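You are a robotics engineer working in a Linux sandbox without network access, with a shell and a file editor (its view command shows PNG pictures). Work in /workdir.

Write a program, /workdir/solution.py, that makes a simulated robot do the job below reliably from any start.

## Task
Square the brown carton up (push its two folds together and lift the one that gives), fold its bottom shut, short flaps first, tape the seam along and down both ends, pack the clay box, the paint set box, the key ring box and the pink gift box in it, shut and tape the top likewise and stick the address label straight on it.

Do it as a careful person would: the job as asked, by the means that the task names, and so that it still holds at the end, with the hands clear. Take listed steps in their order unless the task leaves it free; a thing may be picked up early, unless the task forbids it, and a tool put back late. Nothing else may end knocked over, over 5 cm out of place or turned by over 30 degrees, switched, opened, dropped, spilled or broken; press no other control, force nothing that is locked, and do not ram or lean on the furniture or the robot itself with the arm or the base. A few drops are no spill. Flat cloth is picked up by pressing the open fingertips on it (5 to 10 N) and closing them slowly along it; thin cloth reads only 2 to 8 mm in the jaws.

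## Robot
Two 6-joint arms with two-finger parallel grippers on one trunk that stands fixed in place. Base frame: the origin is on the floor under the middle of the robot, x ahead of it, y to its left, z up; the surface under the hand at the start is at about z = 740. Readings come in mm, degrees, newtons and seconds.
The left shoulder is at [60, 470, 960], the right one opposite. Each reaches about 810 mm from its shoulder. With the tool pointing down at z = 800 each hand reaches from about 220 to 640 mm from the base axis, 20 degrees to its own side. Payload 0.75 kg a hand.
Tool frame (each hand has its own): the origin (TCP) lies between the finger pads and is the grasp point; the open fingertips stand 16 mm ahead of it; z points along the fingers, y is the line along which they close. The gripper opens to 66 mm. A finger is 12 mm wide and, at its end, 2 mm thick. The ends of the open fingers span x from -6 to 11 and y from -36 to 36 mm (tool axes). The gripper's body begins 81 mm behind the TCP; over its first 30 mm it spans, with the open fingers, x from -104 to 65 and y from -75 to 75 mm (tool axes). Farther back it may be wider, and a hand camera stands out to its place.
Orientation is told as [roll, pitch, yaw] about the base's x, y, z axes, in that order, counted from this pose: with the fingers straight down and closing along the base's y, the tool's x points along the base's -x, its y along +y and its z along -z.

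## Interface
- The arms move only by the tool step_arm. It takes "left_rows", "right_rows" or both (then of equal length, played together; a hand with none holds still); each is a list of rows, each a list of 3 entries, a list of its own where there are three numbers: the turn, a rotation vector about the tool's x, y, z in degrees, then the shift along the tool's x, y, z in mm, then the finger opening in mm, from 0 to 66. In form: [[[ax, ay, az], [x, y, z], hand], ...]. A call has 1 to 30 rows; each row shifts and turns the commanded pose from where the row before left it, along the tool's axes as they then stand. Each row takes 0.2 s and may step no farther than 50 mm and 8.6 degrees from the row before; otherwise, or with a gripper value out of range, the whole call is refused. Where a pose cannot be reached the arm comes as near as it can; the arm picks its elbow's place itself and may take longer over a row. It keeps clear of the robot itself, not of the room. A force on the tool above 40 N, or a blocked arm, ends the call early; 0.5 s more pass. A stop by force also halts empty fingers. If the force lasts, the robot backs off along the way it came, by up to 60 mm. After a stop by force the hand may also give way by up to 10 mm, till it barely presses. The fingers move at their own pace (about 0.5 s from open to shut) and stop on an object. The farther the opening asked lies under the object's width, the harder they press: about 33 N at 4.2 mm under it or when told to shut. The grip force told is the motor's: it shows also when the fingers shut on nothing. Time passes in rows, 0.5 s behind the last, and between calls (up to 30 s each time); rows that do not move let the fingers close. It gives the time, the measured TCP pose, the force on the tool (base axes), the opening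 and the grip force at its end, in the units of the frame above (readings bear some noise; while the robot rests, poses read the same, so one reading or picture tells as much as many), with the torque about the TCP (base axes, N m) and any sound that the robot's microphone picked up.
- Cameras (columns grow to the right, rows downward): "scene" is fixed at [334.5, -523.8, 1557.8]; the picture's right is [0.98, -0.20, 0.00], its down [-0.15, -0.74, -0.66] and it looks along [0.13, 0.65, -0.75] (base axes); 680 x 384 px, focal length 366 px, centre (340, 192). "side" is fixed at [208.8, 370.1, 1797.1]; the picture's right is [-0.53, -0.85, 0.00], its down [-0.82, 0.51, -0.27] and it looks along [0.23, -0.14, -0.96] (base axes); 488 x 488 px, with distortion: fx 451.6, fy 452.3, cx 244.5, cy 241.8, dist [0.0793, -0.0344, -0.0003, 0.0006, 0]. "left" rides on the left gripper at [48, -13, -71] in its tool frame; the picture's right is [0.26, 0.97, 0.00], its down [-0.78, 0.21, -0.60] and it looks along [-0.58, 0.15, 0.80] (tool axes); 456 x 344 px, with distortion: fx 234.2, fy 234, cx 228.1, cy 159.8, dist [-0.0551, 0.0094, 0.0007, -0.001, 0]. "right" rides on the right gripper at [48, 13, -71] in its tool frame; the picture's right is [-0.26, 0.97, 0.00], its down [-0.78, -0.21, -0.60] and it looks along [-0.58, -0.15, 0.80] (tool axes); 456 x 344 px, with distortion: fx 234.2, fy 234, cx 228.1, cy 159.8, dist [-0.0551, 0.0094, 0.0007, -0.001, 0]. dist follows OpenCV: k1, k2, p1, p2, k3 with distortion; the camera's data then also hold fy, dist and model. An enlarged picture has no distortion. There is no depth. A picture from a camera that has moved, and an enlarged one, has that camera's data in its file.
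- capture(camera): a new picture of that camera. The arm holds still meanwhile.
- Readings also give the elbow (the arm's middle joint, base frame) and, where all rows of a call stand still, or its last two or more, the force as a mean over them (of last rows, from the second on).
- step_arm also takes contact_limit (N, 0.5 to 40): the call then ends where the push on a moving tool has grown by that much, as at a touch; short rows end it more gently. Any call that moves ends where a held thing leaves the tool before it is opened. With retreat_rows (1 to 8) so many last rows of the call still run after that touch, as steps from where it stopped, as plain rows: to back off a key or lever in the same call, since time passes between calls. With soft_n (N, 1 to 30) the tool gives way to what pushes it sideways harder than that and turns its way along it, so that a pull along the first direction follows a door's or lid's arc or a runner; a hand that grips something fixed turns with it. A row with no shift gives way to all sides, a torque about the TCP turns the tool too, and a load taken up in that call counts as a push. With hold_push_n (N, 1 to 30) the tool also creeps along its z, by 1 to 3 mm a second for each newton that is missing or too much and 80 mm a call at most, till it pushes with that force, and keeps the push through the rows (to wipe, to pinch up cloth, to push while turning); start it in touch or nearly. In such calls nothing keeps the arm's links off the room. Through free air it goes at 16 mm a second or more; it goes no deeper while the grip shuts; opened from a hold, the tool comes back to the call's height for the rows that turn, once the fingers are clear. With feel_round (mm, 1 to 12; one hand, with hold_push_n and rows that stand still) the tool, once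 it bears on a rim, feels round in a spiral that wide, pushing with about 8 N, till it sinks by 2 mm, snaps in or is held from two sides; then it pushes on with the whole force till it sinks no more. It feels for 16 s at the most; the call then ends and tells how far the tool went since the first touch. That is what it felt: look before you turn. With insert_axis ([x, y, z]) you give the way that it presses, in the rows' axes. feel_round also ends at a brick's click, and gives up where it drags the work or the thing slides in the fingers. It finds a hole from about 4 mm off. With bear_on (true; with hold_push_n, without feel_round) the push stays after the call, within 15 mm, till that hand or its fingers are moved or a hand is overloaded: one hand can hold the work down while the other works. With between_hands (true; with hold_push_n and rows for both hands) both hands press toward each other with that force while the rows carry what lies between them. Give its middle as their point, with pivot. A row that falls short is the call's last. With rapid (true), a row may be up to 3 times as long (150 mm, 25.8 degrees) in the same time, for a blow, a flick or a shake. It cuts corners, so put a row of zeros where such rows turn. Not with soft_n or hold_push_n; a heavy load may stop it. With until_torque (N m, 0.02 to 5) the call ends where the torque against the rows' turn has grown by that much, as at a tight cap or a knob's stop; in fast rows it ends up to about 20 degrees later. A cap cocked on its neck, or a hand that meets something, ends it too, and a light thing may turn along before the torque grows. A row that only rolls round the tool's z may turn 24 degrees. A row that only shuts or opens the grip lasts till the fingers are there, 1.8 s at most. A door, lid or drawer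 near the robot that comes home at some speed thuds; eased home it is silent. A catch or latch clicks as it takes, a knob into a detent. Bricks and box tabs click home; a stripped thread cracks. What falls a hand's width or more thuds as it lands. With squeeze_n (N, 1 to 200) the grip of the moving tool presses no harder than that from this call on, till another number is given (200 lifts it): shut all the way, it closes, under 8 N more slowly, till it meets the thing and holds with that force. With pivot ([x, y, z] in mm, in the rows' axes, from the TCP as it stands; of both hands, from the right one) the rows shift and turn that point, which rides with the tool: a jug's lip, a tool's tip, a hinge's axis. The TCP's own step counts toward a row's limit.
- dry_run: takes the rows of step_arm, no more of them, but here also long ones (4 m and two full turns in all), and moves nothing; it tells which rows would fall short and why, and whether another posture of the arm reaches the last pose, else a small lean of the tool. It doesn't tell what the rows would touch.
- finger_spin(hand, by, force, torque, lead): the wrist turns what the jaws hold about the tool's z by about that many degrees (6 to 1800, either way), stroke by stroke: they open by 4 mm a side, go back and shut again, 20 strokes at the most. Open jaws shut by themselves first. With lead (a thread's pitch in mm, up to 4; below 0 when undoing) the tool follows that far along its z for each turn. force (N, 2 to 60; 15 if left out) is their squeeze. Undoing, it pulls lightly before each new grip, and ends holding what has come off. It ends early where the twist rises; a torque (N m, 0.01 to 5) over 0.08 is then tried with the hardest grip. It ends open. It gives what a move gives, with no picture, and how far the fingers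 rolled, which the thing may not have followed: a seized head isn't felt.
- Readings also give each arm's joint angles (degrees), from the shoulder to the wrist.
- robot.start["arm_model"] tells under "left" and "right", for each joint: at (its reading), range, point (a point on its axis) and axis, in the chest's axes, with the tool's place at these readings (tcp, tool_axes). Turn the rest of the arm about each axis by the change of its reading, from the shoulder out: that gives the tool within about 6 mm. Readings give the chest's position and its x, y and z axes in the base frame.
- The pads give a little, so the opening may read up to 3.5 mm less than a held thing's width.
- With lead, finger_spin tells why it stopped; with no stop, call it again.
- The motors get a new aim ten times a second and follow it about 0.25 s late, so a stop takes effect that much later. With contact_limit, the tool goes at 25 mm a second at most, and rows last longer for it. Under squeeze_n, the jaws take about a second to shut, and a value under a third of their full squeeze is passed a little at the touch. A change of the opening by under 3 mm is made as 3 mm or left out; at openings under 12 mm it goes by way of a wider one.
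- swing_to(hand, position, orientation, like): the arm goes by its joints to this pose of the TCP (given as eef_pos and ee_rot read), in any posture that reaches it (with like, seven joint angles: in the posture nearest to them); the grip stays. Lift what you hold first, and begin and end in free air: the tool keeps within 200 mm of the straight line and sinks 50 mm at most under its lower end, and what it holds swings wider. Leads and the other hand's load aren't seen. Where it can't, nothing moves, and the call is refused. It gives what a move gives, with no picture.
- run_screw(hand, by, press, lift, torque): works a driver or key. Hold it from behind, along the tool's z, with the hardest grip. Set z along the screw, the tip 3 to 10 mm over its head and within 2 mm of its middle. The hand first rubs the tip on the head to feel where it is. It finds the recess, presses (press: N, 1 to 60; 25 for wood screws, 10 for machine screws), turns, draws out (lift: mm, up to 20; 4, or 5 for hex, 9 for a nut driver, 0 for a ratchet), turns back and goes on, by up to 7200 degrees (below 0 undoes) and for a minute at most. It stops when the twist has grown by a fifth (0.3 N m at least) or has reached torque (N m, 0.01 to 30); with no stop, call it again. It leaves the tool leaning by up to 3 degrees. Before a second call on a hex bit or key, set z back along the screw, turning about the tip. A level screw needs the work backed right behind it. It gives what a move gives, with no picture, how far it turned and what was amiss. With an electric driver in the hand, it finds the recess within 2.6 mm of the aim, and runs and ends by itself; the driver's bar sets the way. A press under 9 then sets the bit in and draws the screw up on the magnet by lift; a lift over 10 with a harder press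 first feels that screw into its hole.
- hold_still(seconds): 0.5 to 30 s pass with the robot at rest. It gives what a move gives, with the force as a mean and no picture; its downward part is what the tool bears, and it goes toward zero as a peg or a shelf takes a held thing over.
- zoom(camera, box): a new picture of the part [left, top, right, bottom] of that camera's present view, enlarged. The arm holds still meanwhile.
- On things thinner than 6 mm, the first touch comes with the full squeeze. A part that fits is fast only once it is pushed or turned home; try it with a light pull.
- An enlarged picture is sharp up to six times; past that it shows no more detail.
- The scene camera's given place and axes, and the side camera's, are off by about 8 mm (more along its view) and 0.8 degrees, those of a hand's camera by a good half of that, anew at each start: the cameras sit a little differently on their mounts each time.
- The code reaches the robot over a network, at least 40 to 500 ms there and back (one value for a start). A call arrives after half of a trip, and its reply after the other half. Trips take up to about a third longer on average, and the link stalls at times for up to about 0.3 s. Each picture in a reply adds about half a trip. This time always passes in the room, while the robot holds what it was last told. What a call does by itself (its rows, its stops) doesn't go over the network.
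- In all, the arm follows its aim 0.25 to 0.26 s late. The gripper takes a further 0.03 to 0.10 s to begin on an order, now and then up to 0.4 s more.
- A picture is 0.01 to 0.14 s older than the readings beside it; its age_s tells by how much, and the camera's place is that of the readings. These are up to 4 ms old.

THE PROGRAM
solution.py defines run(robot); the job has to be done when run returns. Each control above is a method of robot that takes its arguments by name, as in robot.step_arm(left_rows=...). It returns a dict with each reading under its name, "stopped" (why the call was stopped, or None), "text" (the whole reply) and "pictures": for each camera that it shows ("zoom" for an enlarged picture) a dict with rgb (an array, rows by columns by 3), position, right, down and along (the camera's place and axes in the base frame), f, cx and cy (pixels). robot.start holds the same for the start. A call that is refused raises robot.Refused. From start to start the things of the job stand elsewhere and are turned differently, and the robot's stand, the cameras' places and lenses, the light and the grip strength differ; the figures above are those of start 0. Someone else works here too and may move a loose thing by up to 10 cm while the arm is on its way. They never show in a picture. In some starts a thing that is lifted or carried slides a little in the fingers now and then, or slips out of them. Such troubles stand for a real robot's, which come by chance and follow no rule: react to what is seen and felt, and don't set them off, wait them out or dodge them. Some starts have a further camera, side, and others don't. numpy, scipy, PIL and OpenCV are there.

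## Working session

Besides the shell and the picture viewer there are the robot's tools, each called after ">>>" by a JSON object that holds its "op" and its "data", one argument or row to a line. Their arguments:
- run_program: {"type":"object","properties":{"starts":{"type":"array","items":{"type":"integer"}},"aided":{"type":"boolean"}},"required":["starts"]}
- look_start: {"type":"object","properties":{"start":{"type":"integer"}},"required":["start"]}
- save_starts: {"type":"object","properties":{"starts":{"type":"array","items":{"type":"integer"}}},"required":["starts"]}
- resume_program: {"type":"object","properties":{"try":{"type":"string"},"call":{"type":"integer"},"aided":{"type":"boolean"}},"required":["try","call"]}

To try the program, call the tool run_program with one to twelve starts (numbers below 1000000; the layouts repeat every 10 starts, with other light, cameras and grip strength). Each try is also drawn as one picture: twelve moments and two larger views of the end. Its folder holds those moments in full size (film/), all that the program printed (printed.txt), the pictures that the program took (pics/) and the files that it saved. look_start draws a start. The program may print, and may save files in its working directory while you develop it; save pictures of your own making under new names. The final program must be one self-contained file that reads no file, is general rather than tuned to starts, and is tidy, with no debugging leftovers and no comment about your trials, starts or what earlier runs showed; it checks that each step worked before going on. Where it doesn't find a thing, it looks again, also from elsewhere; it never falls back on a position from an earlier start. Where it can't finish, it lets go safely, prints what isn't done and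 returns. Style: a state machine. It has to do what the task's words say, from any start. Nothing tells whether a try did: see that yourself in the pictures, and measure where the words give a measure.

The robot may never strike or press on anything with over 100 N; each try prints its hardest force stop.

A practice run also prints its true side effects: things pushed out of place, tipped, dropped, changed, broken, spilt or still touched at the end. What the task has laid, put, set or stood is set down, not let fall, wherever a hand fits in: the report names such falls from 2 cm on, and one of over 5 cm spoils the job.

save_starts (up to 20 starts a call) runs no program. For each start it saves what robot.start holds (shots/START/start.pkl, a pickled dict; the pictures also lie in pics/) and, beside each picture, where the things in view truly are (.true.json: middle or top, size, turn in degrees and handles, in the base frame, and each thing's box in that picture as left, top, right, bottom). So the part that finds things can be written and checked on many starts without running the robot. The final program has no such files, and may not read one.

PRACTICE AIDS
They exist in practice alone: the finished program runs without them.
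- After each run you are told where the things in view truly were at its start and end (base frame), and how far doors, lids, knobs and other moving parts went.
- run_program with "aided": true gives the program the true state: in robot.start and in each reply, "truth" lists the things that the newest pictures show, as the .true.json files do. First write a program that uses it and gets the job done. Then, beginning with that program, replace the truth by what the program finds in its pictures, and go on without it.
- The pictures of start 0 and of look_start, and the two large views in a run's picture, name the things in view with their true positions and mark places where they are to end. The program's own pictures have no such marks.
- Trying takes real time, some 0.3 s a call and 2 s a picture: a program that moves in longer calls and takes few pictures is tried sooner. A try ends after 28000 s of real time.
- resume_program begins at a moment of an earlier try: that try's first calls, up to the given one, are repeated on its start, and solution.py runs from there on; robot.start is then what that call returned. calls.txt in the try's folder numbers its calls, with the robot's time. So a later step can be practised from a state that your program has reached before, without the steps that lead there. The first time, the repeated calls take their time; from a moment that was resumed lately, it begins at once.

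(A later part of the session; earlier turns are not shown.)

```bash
cd /workdir; ls; ls dev; ls runs | tail -5
```

```text
dev
pics
runs
shots
solution.py
start0
b.sh
base.py
cal.py
ctl.py
dry.py
fitarm.py
fitsag.py
fitsag2.py
fitsag3.py
fold.py
geo.py
gun.py
kin.py
l.sh
mos.py
plan.py
s1.py
s2.py
s3.py
t1.py
t10.py
t11.py
t12.py
t13.py
t14.py
t15.py
t16.py
t17.py
t18.py
t19.py
t2.py
t20.py
t21.py
t22.py
t23.py
t24.py
t25.py
t26.py
t27.py
t28.py
t29.py
t3.py
t30.py
t31.py
t32.py
t33.py
t34.py
t35.py
t36.py
t37.py
t38.py
t39.py
t4.py
t40.py
t41.py
t42.py
t43.py
t5.py
t6.py
t7.py
t8.py
t9.py
tt.py
vis.py
056_start9
057_start9
058_start9
059_start9
060_start9
```

```bash
cd /workdir/dev; cat kin.py ctl.py
```

```text
import numpy as np, cv2, math, time
from scipy.spatial.transform import Rotation as Rot
A = lambda *v: np.array(v, float)
DOWN = np.diag([-1., 1., -1.])
def unit(v):
    v = np.asarray(v, float); return v / np.linalg.norm(v)
def rot(axis, deg):
    return cv2.Rodrigues(unit(axis) * math.radians(deg))[0]
def rotvec(R):
    return np.degrees(Rot.from_matrix(R).as_rotvec())
def from_rotvec(v):
    return cv2.Rodrigues(np.radians(np.asarray(v, float)))[0]
def from_rpy(rpy):
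    return Rot.from_euler('xyz', rpy, degrees=True).as_matrix() @ DOWN
def to_rpy(R):
    return Rot.from_matrix(R @ DOWN).as_euler('xyz', degrees=True)
X, Y, Z = np.eye(3)
def aim(z, y):
    z = unit(z); y = unit(np.asarray(y, float) - z * np.dot(y, z))
    return np.column_stack([np.cross(y, z), y, z])
def aimx(z, x):
    z = unit(z); x = unit(np.asarray(x, float) - z * np.dot(x, z))
    return np.column_stack([x, np.cross(z, x), z])
SH = {'left': A(60, 470, 960), 'right': A(60, -470, 960)}
SG = {'left': -1., 'right': 1.}
L1, L2, L3, BEND = 305.9, 300., 199.8, 11.31
LIM = np.array([[-175, 175], [-104, 70], [2, 178], [-175, 175], [-105, 126], [-175, 175]], float)
BASE = np.array([[0, 0, 1], [0, 1, 0], [-1, 0, 0]], float)
def turn(k, deg):
    c, s = math.cos(math.radians(deg)), math.sin(math.radians(deg))
    return np.array((((1, 0, 0), (0, c, -s), (0, s, c)), ((c, 0, s), (0, 1, 0), (-s, 0, c)), ((c, -s, 0), (s, c, 0), (0, 0, 1)))[k])
def fk(side, q, links=False):
    s = SG[side]
    R1 = turn(2, s * q[0])
    elbow = SH[side] + R1 @ turn(1, q[1] + BEND)[:, 2] * L1
    R3 = R1 @ turn(1, q[1] + q[2] - 90)
    wrist = elbow + R3[:, 0] * L2
    R = R3 @ turn(0, s * q[3]) @ turn(1, q[4]) @ turn(0, s * q[5]) @ BASE
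    p = wrist + R[:, 2] * L3
    return (p, R, elbow, wrist) if links else (p, R)
def ik(side, p, R):
    """all elbow-up solutions (two wrist branches); none when out of reach"""
    s = SG[side]
    w = p - R[:, 2] * L3 - SH[side]
    r, d = math.hypot(w[0], w[1]), np.linalg.norm(w)
    if d > L1 + L2 - 0.5 or d < 60: return []
    az = math.degrees(math.atan2(w[1], w[0]))
    a = math.degrees(math.acos((L1 * L1 + d * d - L2 * L2) / (2 * L1 * d)))
    b = math.degrees(math.acos((L1 * L1 + L2 * L2 - d * d) / (2 * L1 * L2)))
    q2 = math.degrees(math.atan2(r, w[2])) - a - BEND
    q3 = 180 - b + BEND
    M = (rot(Z, az) @ rot(Y, q2 + q3 - 90)).T @ R @ BASE.T
    out = []
    for g in (1, -1):
        q5 = g * math.degrees(math.acos(np.clip(M[0, 0], -1, 1)))
        q4 = math.degrees(math.atan2(g * M[1, 0], -g * M[2, 0]))
        q6 = math.degrees(math.atan2(g * M[0, 1], g * M[0, 2]))
        out.append(A(s * az, q2, q3, s * q4, q5, s * q6))
    return out
def margin(q):
    return float(np.min(np.minimum(q - LIM[:, 0], LIM[:, 1] - q)))
def q6(q7):
    return np.delete(np.asarray(q7, float), 2)
import pickle, os, json, sys, glob
SIDES = ('left', 'right')
np.set_printoptions(precision=1, suppress=True, linewidth=200)
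SAG = A(.42, .17, .11, .5, .4, .5)
FRICTION = A(.08, .72, .28, .08, .14, .12)
def joint_axes(side, q):
    s = SG[side]; p, R, el, wr = fk(side, q, True)
    R1 = rot(Z, s*q[0]); R3 = R1@rot(Y, q[1]+q[2]-90); R4 = R3@rot(X, s*q[3])
    return np.array([s*Z, R1@Y, R1@Y, s*R3@X, R4@Y, s*R[:, 2]]), np.array([SH[side], SH[side], el, wr, wr, wr]), p, R
def gravity(side, q, load, push=None):
    ax, pt, p, R = joint_axes(side, q); sh, el, wr = pt[1:4]
    t = np.zeros(6)
    for m, c, k in ((.79, sh+(el-sh)*.67, 2), (.32, el+(wr-el)*.35, 3), (.41, el+(wr-el)*.85, 4), (.115, wr+R[:, 2]*45, 5), (.55, wr+R[:, 2]*100, 6), (load[0], p+R@load[1], 6)):
        t[:k] += (ax[:k]*np.cross((c-pt[:k])/1000, -Z*9.81*m)).sum(1)
    if push is not None: t -= (ax*np.cross((p+R@push[1]-pt)/1000, push[0])).sum(1)
    return t
class Unreachable(Exception): pass
class Arm:
    push = np.zeros(3); point = A(0, 0, 16)
    def __init__(s, side, r):
        s.side = side; s.off = np.zeros(6); s.mount = np.zeros(6); s.load = (0., np.zeros(3)); s.jaw = 66.
        s.read(r); s.adopt(); s.cmd = s.raw
    def read(s, r):
        h = s.side
        s.qr = q6(r[h+'_joint angles']); s.raw = (A(*r[h+'_eef_pos']), from_rpy(r[h+'_ee_rot']))
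        s.force = A(*r.get(h+'_mean force', r[h+'_force'])); s.torque = A(*r[h+'_wrist_torque']); s.opening = r[h+'_opening']
    @property
    def q(s): return s.qr+s.off
    @property
    def pose(s): return fk(s.side, s.q)
    def adopt(s):
        s.qd = s.q; s.push = np.zeros(3); s.goal = s.pose; s.way = np.zeros(6); s.bias = np.zeros(6); s.cmd = s.command()
    def solve(s, p, R, near=None):
        near = s.qd if near is None else near
        qs = [q for q in ik(s.side, p, R) if margin(q-s.off) > 0]
        if not qs: raise Unreachable(f'{s.side} {p} {R[:,2]}')
        return min(qs, key=lambda q: np.abs(q-near).sum())
    def command(s):
        return fk(s.side, s.qd-s.off-SAG*gravity(s.side, s.qd, s.load, (s.push, s.point))+FRICTION*s.way+s.bias)
    def row(s, p, R, jaw, push=None):
        if push is not None: s.push = push
        q = s.solve(p, R)
        if np.abs(q-s.qd).max() > 40: raise Unreachable(f'{s.side} jump {s.qd} {q}')
        s.way = np.clip(s.way+(q-s.qd)/.12, -1, 1); s.qd = q; s.goal = (p, R); s.jaw = jaw
        p0, R0 = s.cmd; p1, R1 = s.command()
        v, d = rotvec(R0.T@R1), R0.T@(p1-p0)
        v *= min(1, 8.5/(np.linalg.norm(v)+1e-9)); d *= min(1, 49.5/(np.linalg.norm(d)+1e-9))
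        s.cmd = (p0+R0@d, R0@from_rotvec(v))
        return [v.round(4).tolist(), d.round(3).tolist(), float(jaw)]
class Rig:
    def __init__(s, robot):
        s.robot = robot; s.r = robot.start; s.n = 0
        s.arm = {h: Arm(h, s.r) for h in SIDES}
        s.truth = {t['name']: t for t in s.r.get('truth', [])}
        s.f = open('log.txt', 'a'); s.k = 0; s.data = []
    def save(s, name):
        d = {k: v for k, v in s.__dict__.items() if k not in ('robot', 'f', 'data', 'arm', 'extra')}
        pickle.dump((d, {h: a.__dict__ for h, a in s.arm.items()}), open(f'ck_{name}.pkl', 'wb')); s.log('CKPT', name, s.n); print('CKPT', name, s.n)
    def load(s, run, name):
        d, arms = pickle.load(open(glob.glob(f'/workdir/runs/{run}*/ck_{name}.pkl')[0], 'rb'))
        s.__dict__.update(d); s.k = 0
        for h in SIDES: s.arm[h].__dict__.update(arms[h])
    def log(s, *a):
        print(*a, file=s.f, flush=True)
    def call(s, name, **kw):
        s.n += 1
        r = getattr(s.robot, name)(**kw)
        if 'time_s' in r:
            s.r = r
            for a in s.arm.values(): a.read(r)
            if r['stopped']: s.log('  STOPPED', s.n, r['stopped'])
            for ln in r['text'].split('\n'):
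                if not ln.startswith(('left_', 'right_', 'time_s', 'chest', 'right joints', 'left joints')) and ln != r['stopped']: s.log('  NOTE', s.n, ln)
        if r.get('pictures'):
            for t in r.get('truth', []): s.truth[t['name']] = t
            s.seen = [t['name'] for t in r.get('truth', [])]
        return r
    def pose(s, h): return s.arm[h].pose
    def goal(s, h): return s.arm[h].goal
    def rep(s, tag, *hs):
        for h in hs or SIDES:
            a = s.arm[h]; p, R = a.pose
            s.log(f'{s.n} {tag} {h[0]} p', p, 'err', p-a.goal[0], rotvec(R@a.goal[1].T), 'F', a.force, 'o', a.opening)
    def play(s, paths, **kw):
        n = max(len(v) for v in paths.values())
        for i in range(0, n, 30):
            rows = {h+'_rows': [s.arm[h].row(*path[min(j, len(path)-1)]) for j in range(i, min(n, i+30))] for h, path in paths.items()}
            r = s.call('step_arm', **rows, **kw)
            if r['stopped'] or 'out of reach' in r['text']:
                for h in paths: s.arm[h].adopt()
                return False
        return True
    def line(s, h, pts, step=20, turn=6, n=None):
        out = []; p0, R0 = s.goal(h); o = s.arm[h].jaw; f0 = s.arm[h].push
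        for w in pts:
            p = p0 if w[0] is None else np.asarray(w[0], float)
            R = R0 if len(w) < 2 or w[1] is None else w[1]
            o = o if len(w) < 3 or w[2] is None else w[2]; f = f0 if len(w) < 4 else np.asarray(w[3], float)
            v = rotvec(R@R0.T)
            m = n or max(1, math.ceil(max(np.linalg.norm(p-p0)/step, np.linalg.norm(v)/turn, np.linalg.norm(f-f0)/5)))
            out += [(p0+(p-p0)*k/m, from_rotvec(v*k/m)@R0, o, f0+(f-f0)*k/m) for k in range(1, m+1)]
            p0, R0, f0 = p, R, f
        return out
    def move(s, h, *pts, step=20, turn=6, **kw):
        return s.play({h: s.line(h, pts, step, turn)}, **kw)
    def move2(s, l, r, step=20, turn=6, n=None, **kw):
        return s.play({'left': s.line('left', l, step, turn, n), 'right': s.line('right', r, step, turn, n)}, **kw)
    def grip(s, h, o, **kw):
        return s.play({h: [s.goal(h)+(o,)]*2}, **kw)
    def swing(s, h, p, R, like=None):
        a = s.arm[h]; a.qd = a.solve(p, R, A(0, 0, 90, 0, 70, 0) if like is None else like); a.goal = (np.asarray(p, float), R)
        a.way = np.sign(a.qd-a.q); a.bias = np.zeros(6); a.cmd = a.command()
        s.call('swing_to', hand=h, position=a.cmd[0].round(2).tolist(), orientation=to_rpy(a.cmd[1]).round(3).tolist(), like=np.insert(a.qd-a.off, 2, 0).round(1).tolist())
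    def settle(s, *hs, tol=1.2, n=3):
        for _ in range(n):
            paths = {}
            for h in hs:
                a = s.arm[h]
                if np.linalg.norm(a.pose[0]-a.goal[0]) > tol:
                    e = a.qd-a.q; k = np.abs(e) > A(.08, .1, .1, .25, .25, .5)
                    a.bias[k] += .8*e[k]; a.way[k] = np.sign(e[k]); paths[h] = [a.goal+(a.jaw,)]
            if not paths: return
            s.play(paths)
    def snap(s, name, at=None, size=400, cam='scene'):
        if at is None:
            r = s.call('capture', camera=cam); im = r['pictures'][cam]['rgb']
        else:
            c = s.cams[cam]; v = np.array([c['right'], c['down'], c['along']]) @ (np.asarray(at)-c['position'])
            u = A(c['cx'], c['cy'])+c['f']*v[:2]/v[2]; d = c['f']*size/2/v[2]
            H, W = c['rgb'].shape[:2]
            r = s.call('zoom', camera=cam, box=[int(max(0, u[0]-d)), int(max(0, u[1]-d)), int(min(W, u[0]+d)), int(min(H, u[1]+d))])
            im = r['pictures']['zoom']['rgb']
            if cam == 'scene': im = im[:, (im.shape[1]-512)//2:(im.shape[1]+512)//2] if im.shape[1] > 512 else im
        s.k += 1
        cv2.imwrite(f's{s.k:03d}_{name}.jpg', im[:, :, ::-1])
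        return r
    def tr(s, *keys):
        for nm in s.seen:
            if any(k in nm for k in keys):
                t = s.truth[nm]
                s.log('    T', nm.replace('brown ', ''), {k: v for k, v in t.items() if k not in ('name', 'box', 'moves', 'shut_open', 'size')})
    def ang(s):
        c = s.truth['brown carton']
        s.log('    T', c['centre'], 'yaw', c['yaw'], 'tilt', c['tilt'], ' '.join(''.join(w[0] for w in n.split()[2:]).replace('b', 'B', 1 if 'back' in n else 0)+'=%d' % s.truth[n]['now'] for n in sorted(s.seen) if 'now' in s.truth[n] and 'carton' in n))
CAL = {1: {'left': [0.63, 0.36, -0.4, -1.19, -0.27, -2.04, 0.06, 0.27, 0.02, 0.42, 0.11, 4.02], 'right': [-0.62, -0.68, 1.21, 1.59, -1.2, -3.11, 1., 0.32, -0.03, 4.25, -0.6, 1.68]},
       9: {'left': [-0.3, 0.38, -0.37, 1.99, -0.94, 0.42, -0.04, 0.01, 0., 3.4, -3.83, -1.64], 'right': [-1.63, -0.1, -0.05, 3.24, 1.28, 4.37, 0.4, 0.23, 0.08, -5.45, -1.97, 7.67]}}
def begin(robot, run=None, name=None, start=9):
    g = Rig(robot)
    if run: g.load(run, name)
    else:
        g.cams = {k: v for k, v in robot.start['pictures'].items()}
        for h, a in g.arm.items():
            a.off = A(*CAL[start][h][:6]); a.mount = A(*CAL[start][h][6:]); a.adopt(); a.cmd = a.raw
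    return g
def tip(p, R, d=16): return (np.asarray(p, float)-R[:, 2]*d, R)
def fresh(robot, run, name):
    g = begin(robot, run, name); g.r = robot.start
    for h, a in g.arm.items(): a.read(robot.start); a.adopt(); a.jaw = min(66, max(0, round(a.opening)))
    return g
```

```bash
cd /workdir/dev; cat geo.py plan.py fold.py gun.py tt.py t43.py; cat dry.py b.sh l.sh
```

```text
def lattice(lo, hi, step=14):
    ax = [np.linspace(a, b, max(2, int((b-a)/step)+2)) for a, b in zip(lo, hi)]
    P = np.stack(np.meshgrid(*ax), -1).reshape(-1, 3)
    return P[((P == lo) | (P == hi)).sum(1) >= 2]
def finger_cloud():
    out = []
    for z in (16, 8, 0, -10, -20, -32, -45, -58, -72):
        t = min(1, (16-z)/62)
        for x in np.linspace(-6-20*t, 6+28*t, 3):
            out += [(x, 0, z), (x, 2+27*t, z)]
    return np.array(out)
FINGER = finger_cloud()
BODY = np.vstack([lattice((-30, -76, -100), (22, 76, -72)), lattice((-104, -27, -135), (-30, 27, -88)), lattice((38, -25, -87), (62, 25, -61)),
                  lattice((-35, -35, -225), (38, 35, -100), 22)])
def hand_cloud(jaw):
    f = FINGER+Y*jaw/2
    return np.vstack([f, f*A(1, -1, 1), BODY])
class Block:
    def __init__(s, centre, size, R=np.eye(3)):
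        s.c = np.asarray(centre, float); s.half = np.asarray(size, float)/2; s.R = R
    def distance(s, P):
        d = np.abs((P-s.c)@s.R)-s.half
        return np.linalg.norm(np.maximum(d, 0), axis=-1)+np.minimum(d.max(-1), 0)
def clearance(p, R, jaw, blocks, skip=0):
    P = hand_cloud(jaw); P = P[P[:, 2] <= 16-skip]@R.T+p
    return min(b.distance(P).min() for b in blocks)
TABLE = Block((1000, 0, 700), (1440, 1600, 80))
STAND = Block((0, 0, 435), (400, 1400, 800))
def at(P, R, local):
    return (np.asarray(P, float)-R@np.asarray(local, float), R)
def arm_cloud(h, q):
    p, R, el, wr = fk(h, q, True)
    return np.linspace(wr, el, 8)
def best_pose(h, point, local, jaw, blocks, want, spread=60, skip=30, rolls=range(0, 360, 15), pen=0.1):
    res = []
    for a in range(0, spread+1, 8):
        for b in range(0, 360, 20 if a else 360):
            B = aimx(want, A(.1, .2, 1)); d = B@rot(Z, b)@rot(X, a)@Z
            for roll in rolls:
                R = aimx(d, A(.001, 0, 1))@rot(Z, roll); p, _ = at(point, R, local)
                for q in ik(h, p, R):
                    if margin(q) < 10 or abs(q[3]) > 110 or abs(q[4]) < 18: continue
                    c = min(clearance(p, R, jaw, blocks, skip), min(k.distance(arm_cloud(h, q)).min() for k in blocks)-35)
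                    res.append((c-pen*a, c, d, roll, q, R))
    return sorted(res, key=lambda r: -r[0])
def hand_balls(jaw):
    """the hand as spheres [x, y, z, radius] in the tool frame"""
    b = [(2*k, s*(jaw/2+1+4.2*k), 12-19*k, 7+7.5*k) for s in (-1, 1) for k in (0, .5, 1, 1.7, 2.4, 3.2)]
    b += [(-4, y, -88, 29) for y in (-56, -28, 0, 28, 56)]
    b += [(-80, 0, -112, 36), (-48, 0, -108, 33), (50, -10, -74, 22), (50, 10, -74, 22), (0, 0, -125, 44), (0, 0, -165, 44), (0, 0, -205, 44)]
    return np.array(b)
def arm_balls(h, q, jaw, held=None):
    p, R, elbow, wrist = fk(h, q, True); b = hand_balls(jaw)
    if held is not None: b = np.vstack([b, held])
    links = np.vstack([np.linspace(wrist, elbow, 8)[1:], np.linspace(elbow, SH[h], 7)[1:-1]])
    return np.vstack([b[:, :3]@R.T+p, links]), np.append(b[:, 3], np.full(len(links), 42.)), wrist
class Space:
    """joint space of one arm among blocks and the other arm"""
    def __init__(s, h, jaw, blocks, other, held=None, off=0):
        s.h, s.jaw, s.held, s.other, s.off = h, jaw, held, other, off
        s.c, s.R, s.half = (np.array([getattr(b, k) for b in blocks]) for k in ('c', 'R', 'half'))
    def room(s, q):
        P, r, wrist = arm_balls(s.h, q, s.jaw, s.held)
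        if margin(q-s.off) < 2 or q[2] > 170 or q[2] < 20 or abs(q[4]) < 12 or (wrist[0] < 265 and wrist[2] < 912): return -1e3
        d = np.abs((P-s.c[:, None])@s.R)-s.half[:, None]
        d = np.linalg.norm(np.maximum(d, 0), axis=-1)+np.minimum(d.max(-1), 0)
        e = np.linalg.norm(P[:, None]-s.other[0], axis=-1)-s.other[1]-10
        return min((d-r).min(), (e-r[:, None]).min())
    def steps(s, a, b):
        return np.linspace(a, b, 2+int(np.abs(b-a)@A(10, 10, 7, 4, 4, 2)/22))[1:]
    def open(s, a, b, ok):
        qs = s.steps(a, b)
        return all(ok(q) for k in (4, 2, 6, 0, 1, 3, 5, 7) for q in qs[k::8])
    def path(s, a, b, gap=22):
        ends = [(q, s.room(q)) for q in (a, b)]
        ok = lambda q: s.room(q) > min([gap]+[c-2+np.abs(q-e).max()*.8 for e, c in ends])
        if s.open(a, b, ok): return [a, b]
        rng = np.random.default_rng(0); trees = [[[a]], [[b]]]
        for i in range(1500):
            mine, theirs = trees[i % 2], trees[1-i % 2]
            k = rng.random(); q = a+(b-a)*k+rng.normal(size=6)*A(14, 18, 22, 16, 18, 16)*(1+i/300)-A(0, 12, 6, 0, 0, 0)
            near = lambda tree, q: min(tree, key=lambda w: np.abs(w[-1]-q).sum())
            w = near(mine, q); q = w[-1]+(q-w[-1])*min(1, (6+30*rng.random())/np.abs(q-w[-1]).max())
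            if not s.open(w[-1], q, ok): continue
            mine.append(w+[q]); v = near(theirs, q)
            if s.open(q, v[-1], ok):
                way = w+[q]+v[::-1]; way = way[::-1] if i % 2 else way
                out, j = [a], 0
                while j < len(way)-1:
                    j = next(k for k in range(len(way)-1, j, -1) if k == j+1 or s.open(way[j], way[k], ok)); out.append(way[j])
                return out
        raise Unreachable(f'no free way for the {s.h} arm')
def space(g, h, jaw=None, blocks=None):
    a, o = g.arm[h], g.arm[OTHER[h]]
    return Space(h, a.jaw if jaw is None else jaw, g.blocks() if blocks is None else blocks, arm_balls(o.side, o.qd, o.jaw, o.held), a.held, a.off)
OTHER = {'left': 'right', 'right': 'left'}
Arm.held = None
def joint_rows(h, way, jaw, step=42, turn=7.5):
    rows = []
    for a, b in zip(way, way[1:]):
        ps = [fk(h, q) for q in np.linspace(a, b, 9)]
        n = max(max(np.linalg.norm(u[0]-v[0])/step, np.linalg.norm(rotvec(u[1].T@v[1]))/turn) for u, v in zip(ps, ps[1:]))*8
        rows += [fk(h, q)+(jaw,) for q in np.linspace(a, b, 1+math.ceil(max(n, np.abs(b-a).max()/12, 1e-3)))[1:]]
    return rows
def go(g, h, p, R, jaw=None, **kw):
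    a = g.arm[h]; jaw = a.jaw if jaw is None else jaw
    qs = [q for q in ik(h, p, R) if q[4]*a.qd[4] > 0 and margin(q-a.off) > 2]
    if not qs: raise Unreachable(f'{h} {p} {R[:,2]} {ik(h, p, R)}')
    S = space(g, h, max(jaw, a.jaw)); t = time.process_time()
    way = S.path(a.qd, qs[0]); g.log('  go', h, len(way), 'room %.0f %.0f' % (S.room(a.qd), S.room(qs[0])), 'cpu %.1f' % (time.process_time()-t), qs[0])
    return g.play({h: joint_rows(h, way, jaw, **kw)})
Rig.go = go
Rig.extra = []
ROOM = [TABLE, STAND, Block((755, 350, 873), (230, 420, 270)), Block((500, 760, 1000), (2000, 260, 2000))]
Rig.blocks = lambda g: ROOM+[Block((495, -250, 778), (120, 118, 76)), Block((430, -250, 815), (40, 76, 4))]+g.extra
def carton_block(O, e, top=992):
    return Block(A(O[0], O[1], (740+top)/2), (227, 157, top-740), np.column_stack([e, np.cross(Z, e), Z]))
def sin(d): return math.sin(math.radians(d))
def cos(d): return math.cos(math.radians(d))
def push_pose(H, n, al, r, t, flip=1, out=0, side=0):
    """closed fingertips on a flap hinged at H with outward normal n"""
    e = np.cross(Z, n); R = aimx(-n*sin(t)-Z*cos(t), flip*e)
    d = out+3.5+2*abs(sin(90-t-al))
    return at(H+n*(d*cos(al)-r*sin(al))+Z*(r*cos(al)+d*sin(al))+e*side, R, (0, 0, 16))+(0,)
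def fork_pose(H, n, w, al, r=45, out=0, side=0, t=65, psi=35):
    """open jaws: inner tip on the end flap, outer pad on the long flap at side w"""
    f = -n*cos(psi)-w*sin(psi); R = aimx(f*sin(t)-Z*cos(t), -Z)
    s = np.sign(R[:, 1]@w); d = out+3.5+6*abs(sin(90-t-al))
    return at(H+n*(d*cos(al)-r*sin(al))+Z*(r*cos(al)+d*sin(al))+w*(78.5-66*cos(psi)+side), R, (0, -s*33, 16))+(66,)
def frame(g):
    """standing carton from truth: centre on the table, unit vector toward the 'left' end, unit vector toward the back wall"""
    c = g.truth['brown carton']; e = rot(Z, c['yaw']+180)@X; w = np.cross(e, Z)
    return A(*c['centre'][:2], 0)+w*76.75, e, w
def two_pose(H, n, al, r, t, out=0, side=0, flip=1):
    """open jaws, both tips on the flap"""
    R = aimx(-n*sin(t)-Z*cos(t), -flip*(n*cos(t)-Z*sin(t))); d = out+3.5+6*abs(sin(90-t-al))
    return at(H+n*(d*cos(al)-r*sin(al))+Z*(r*cos(al)+d*sin(al))+np.cross(Z, n)*side, R, (0, 0, 16))+(66,)
def straddle(H, n, c, depth, jaw, flip=1, roll=12, side=0):
    """jaws astride the end wall hinged at H; their middle lies c inside it"""
    R = aim(-Z, flip*n); R = R@rot(Y, roll)
    return at(H-n*c-Z*depth+np.cross(Z, n)*side, R, (0, 0, 16))+(jaw,)
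PIVOT = A(-194, 33.5, -15); NIP = A(0, 0, 8); GUN_MASS = .55; GUN_COM = A(-120, 50, -3)
def gun_axes(t, lean):
    gx = -Z*cos(lean)-t*sin(lean); gz = np.cross(Z, t)
    return np.column_stack([gx, np.cross(gz, gx), gz])
def gun_in_tool(slant):
    return rot(Y, slant)@np.column_stack([Z, -Y, X])
def gun_tool(C, G, slant):
    return at(C+G@PIVOT, G@gun_in_tool(slant).T, NIP)
def gun_state(g, h='right', log=True):
    """gun pose in the tool frame from truth, taking gy = -tool y"""
    t = g.truth['red tape gun']; p, R = g.pose(h)
    v = R.T@(A(*t['centre'])-A(*t['handles'][0]))
    sl = math.degrees(math.atan2(v[0], v[2]))
    inpl = math.degrees(math.atan2(-v[1], math.hypot(v[0], v[2])))-10.25
    Gt = gun_in_tool(sl)@rot(Z, inpl)
    Ot = R.T@(A(*t['centre'])-p) - Gt@A(-141.5, 50.5, 0)
    if log: g.log('    gun slant %.1f inplane %.1f' % (sl, inpl), 'pivot in gun', Gt.T@(NIP-Ot), 'open', g.r[h+'_opening'], 'roller', p+R@Ot, 'seen' if 'red tape gun' in g.seen else 'STALE')
    if 'DRY' in os.environ: Gt = gun_in_tool(56); Ot = NIP-Gt@PIVOT
    return Ot, Gt
def gun_balls(Ot, Gt):
    b = np.array([(0, 5, 0, 36), (-35, 15, 0, 38), (-110, 58, 0, 66), (-180, 33, 0, 30), (-280, 33, 0, 24)], float)
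    b[:, :3] = b[:, :3]@Gt.T+Ot
    return b
def gun_arc(Cr, G, k, slant, yaw=0):
    c = Cr+G@A(10, 0, -29); K = rot(G[:, 1], k)
    p, R = gun_tool(c+K@(Cr-c), K@G, slant)
    return at(p+R@NIP, rot(Z, yaw)@R, NIP)
def peek(g, cam='side'):
    g.snap('x', cam=cam); os.remove(f's{g.k:03d}_x.jpg')
class T:
    def __init__(s, g, ds=-3):
        s.g = g; g.snap('s', cam='side'); os.remove(f's{g.k:03d}_s.jpg'); O, s.t, s.w = frame(g); s.O = O+s.t*ds
        s.Gt = gun_in_tool(53); s.Ot = Z*12-s.Gt@A(-225, 34.5, -10); g.arm['right'].point = s.Ot
    def pose(s, x, z, lean, w=0):
        R = gun_axes(s.t, lean)@s.Gt.T
        return (s.O+s.t*x+s.w*w+Z*(920.5+z)-R@s.Ot, R)
    def look(s, n, at=-100, size=260, cam='scene'):
        g = s.g; g.call('hold_still', seconds=.5); g.snap(n, cam='side'); os.remove(f's{g.k:03d}_{n}.jpg')
        f = g.f; g.f = open(os.devnull, 'w'); o, Gt = gun_state(g); g.f = f; p, R = g.pose('right'); c = p+R@o-s.O; gx = (R@Gt)[:, 0]
        g.log(g.n, n, 'roller s %.1f w %.1f z %.1f lean %.1f' % (c@s.t, c@s.w, c[2]-920.5, math.degrees(math.atan2(-gx@s.t, -gx[2]))), 'err', np.array([s.t, s.w, Z])@(p-g.goal('right')[0]), 'carton', g.truth['brown carton']['centre'])
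        g.snap(n, s.O+s.t*at+Z*900, size, cam=cam)
def run(robot):
    g = begin(robot, '040', 'o0'); C = A(400, -20, 930)
    def look(n): g.rep(n); g.snap(n, C, 480, cam='side'); g.ang()
    O, e, w = frame(g); g.extra = [carton_block(O, e)]
    g.move2([(g.goal('left')[0]+Z*70,)], [(g.goal('right')[0]+Z*70,)])
    g.go('left', A(380, 300, 1060), DOWN)
    RR = aimx(-Z*cos(10)+e*sin(10), e); P = O-w*76.75-e*5+Z*930
    g.go('right', *tip(P+Z*85-e*40, aimx(-Z*cos(25)+e*sin(25), e)), 24)
    g.move('right', tip(P+Z*45-e*10, aimx(-Z*cos(20)+e*sin(20), e)), tip(P, RR), step=12); g.grip('right', 0)
    O2 = A(420, -45, 0); da = 140-math.degrees(math.atan2(e[1], e[0])); T = rot(Z, da)
    path = [tip(O+(O2-O)*k+rot(Z, da*k)@(P-O)+Z*dz, rot(Z, da*k)@RR) for k, dz in ((0, 6), (.25, 6), (.5, 6), (.75, 6), (1, 6), (1, 0))]
    g.move('right', *path, step=10, turn=3); g.grip('right', 24)
    g.move('right', (g.goal('right')[0]+Z*75,)); look('turned')
    O, e, w = frame(g) if 'DRY' not in os.environ else (O2, T@e, T@w); g.log(O, e)
    g.extra = [carton_block(O, e)]
    def both(al, r=50, out=0, f=0):
        F = -f*(w*cos(al)+Z*sin(al)); lw = np.interp(al, [0, 90], [29, 42]); d = out+5.5
        RL = aim(-w*sin(lw)-(Z*cos(25)+e*sin(25))*cos(lw), w)
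        return [tip(O+w*(75+d*cos(al)-r*sin(al))+Z*(917+r*cos(al)+d*sin(al)), RL)+(0, F), two_pose(O-w*75+Z*917, -w, al, r, 40, out, flip=-1)+(F-2*w*(F@w),)]
    def go(ws, **kw): g.move2([x[0] for x in ws], [x[1] for x in ws], **kw)
    s = both(0, 62, 24)
    g.go('right', *s[1][:3]); g.go('left', *s[0][:3])
    go([both(0, out=10)]); look('lat')
    last = 0
    for al in (20, 50, 92):
        go([both(a, out=-2, f=min(9, a/4)) for a in np.arange(last+4, al+1, 4)]); look(f'l{al}'); last = al
    go([both(a) for a in np.arange(85, 20, -10)]); look('rel')
    g.extra = [carton_block(O, e, 975)]; t = e
    g.move2([(g.goal('left')[0]+w*20+Z*35,)], [(g.goal('right')[0]-w*40+Z*40,)])
    g.go('right', A(400, -400, 950), rot(Z, 170)@DOWN)
    RL = aimx(-Z*cos(35)-t*sin(35), t); P = O+t*35
    g.go('left', *tip(P+Z*1000, RL), 66)
    g.move('left', tip(P+Z*965, RL), tip(P+Z*921, RL)+(66, -Z*18), step=8); look('astride')
    g.save('astride'); g.extra = [carton_block(O, e, 925)]
    G = np.eye(3); Cr = A(455, -405, 769)-G@A(-141.5, 50.5, 0); a = g.arm['right']
    p, R = gun_arc(Cr, G, 0, 74, -4)
    g.go('right', p-R[:, 2]*70, R, 50); g.move('right', (p, R), step=10); g.settle('right'); g.grip('right', 0); g.rep('grip', 'right')
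    peek(g); gun_state(g)
    Gt = gun_in_tool(56); Ot = NIP-Gt@PIVOT
    a.load = (.33, NIP)
    g.move('right', *[gun_arc(Cr, G, k, max(56, 74-k), -4) for k in range(5, 51, 5)], step=12)
    peek(g); gun_state(g)
    a.load = (GUN_MASS, Ot+Gt@GUN_COM); a.held = gun_balls(Ot, Gt)
    g.move('right', (g.goal('right')[0]+Z*60,), step=10)
    peek(g); gun_state(g)
    g.go('right', *gun_tool(O-t*120-w*150+Z*930, gun_axes(t, 0), 56), step=30, turn=5); peek(g); gun_state(g); g.snap('gun', O+Z*1000, 700)
    g.save('ready')
"""kinematic dry run of solution.py with a perfect fake robot"""
import sys,pickle,os,shutil
os.makedirs('/tmp/dry',exist_ok=True); os.chdir('/tmp/dry'); open('log.txt','w')
exec(open('/workdir/solution.py').read())
st=pickle.load(open(f'/workdir/shots/{sys.argv[1] if len(sys.argv)>1 else 9}/start.pkl','rb'))
st['truth']=sum([json.load(open(f))['things'] for f in glob.glob(f'/workdir/shots/{sys.argv[1] if len(sys.argv)>1 else 9}/pics/*.true.json')],[])
class Fake: start=st
def call(s,name,**kw):
    s.n+=1; s.seen=[]
    if name in('step_arm','swing_to'):
        for h,a in s.arm.items():
            a.qr=a.qd-a.off; a.raw=fk(h,a.qr)
            if h+'_rows' in kw or kw.get('hand')==h: print(s.n,name,h,len(kw.get(h+'_rows',[])),a.qd.round(0),a.goal[0])
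    return dict(st,text='',stopped=None,pictures={k:st['pictures']['scene'] for k in ('zoom','scene','left','right','side')})
Rig.call=call; Rig.ang=lambda s:0
run(Fake)
#!/bin/bash
cd /workdir/dev; cat kin.py ctl.py geo.py plan.py "$@" > ../solution.py
#!/bin/bash
d=$(ls -d /workdir/runs/* | sort -V | tail -1); [ -n "$RUN" ] && d=$(ls -d /workdir/runs/${RUN}_*); cat $d/log.txt | cut -c1-${W:-260}
```

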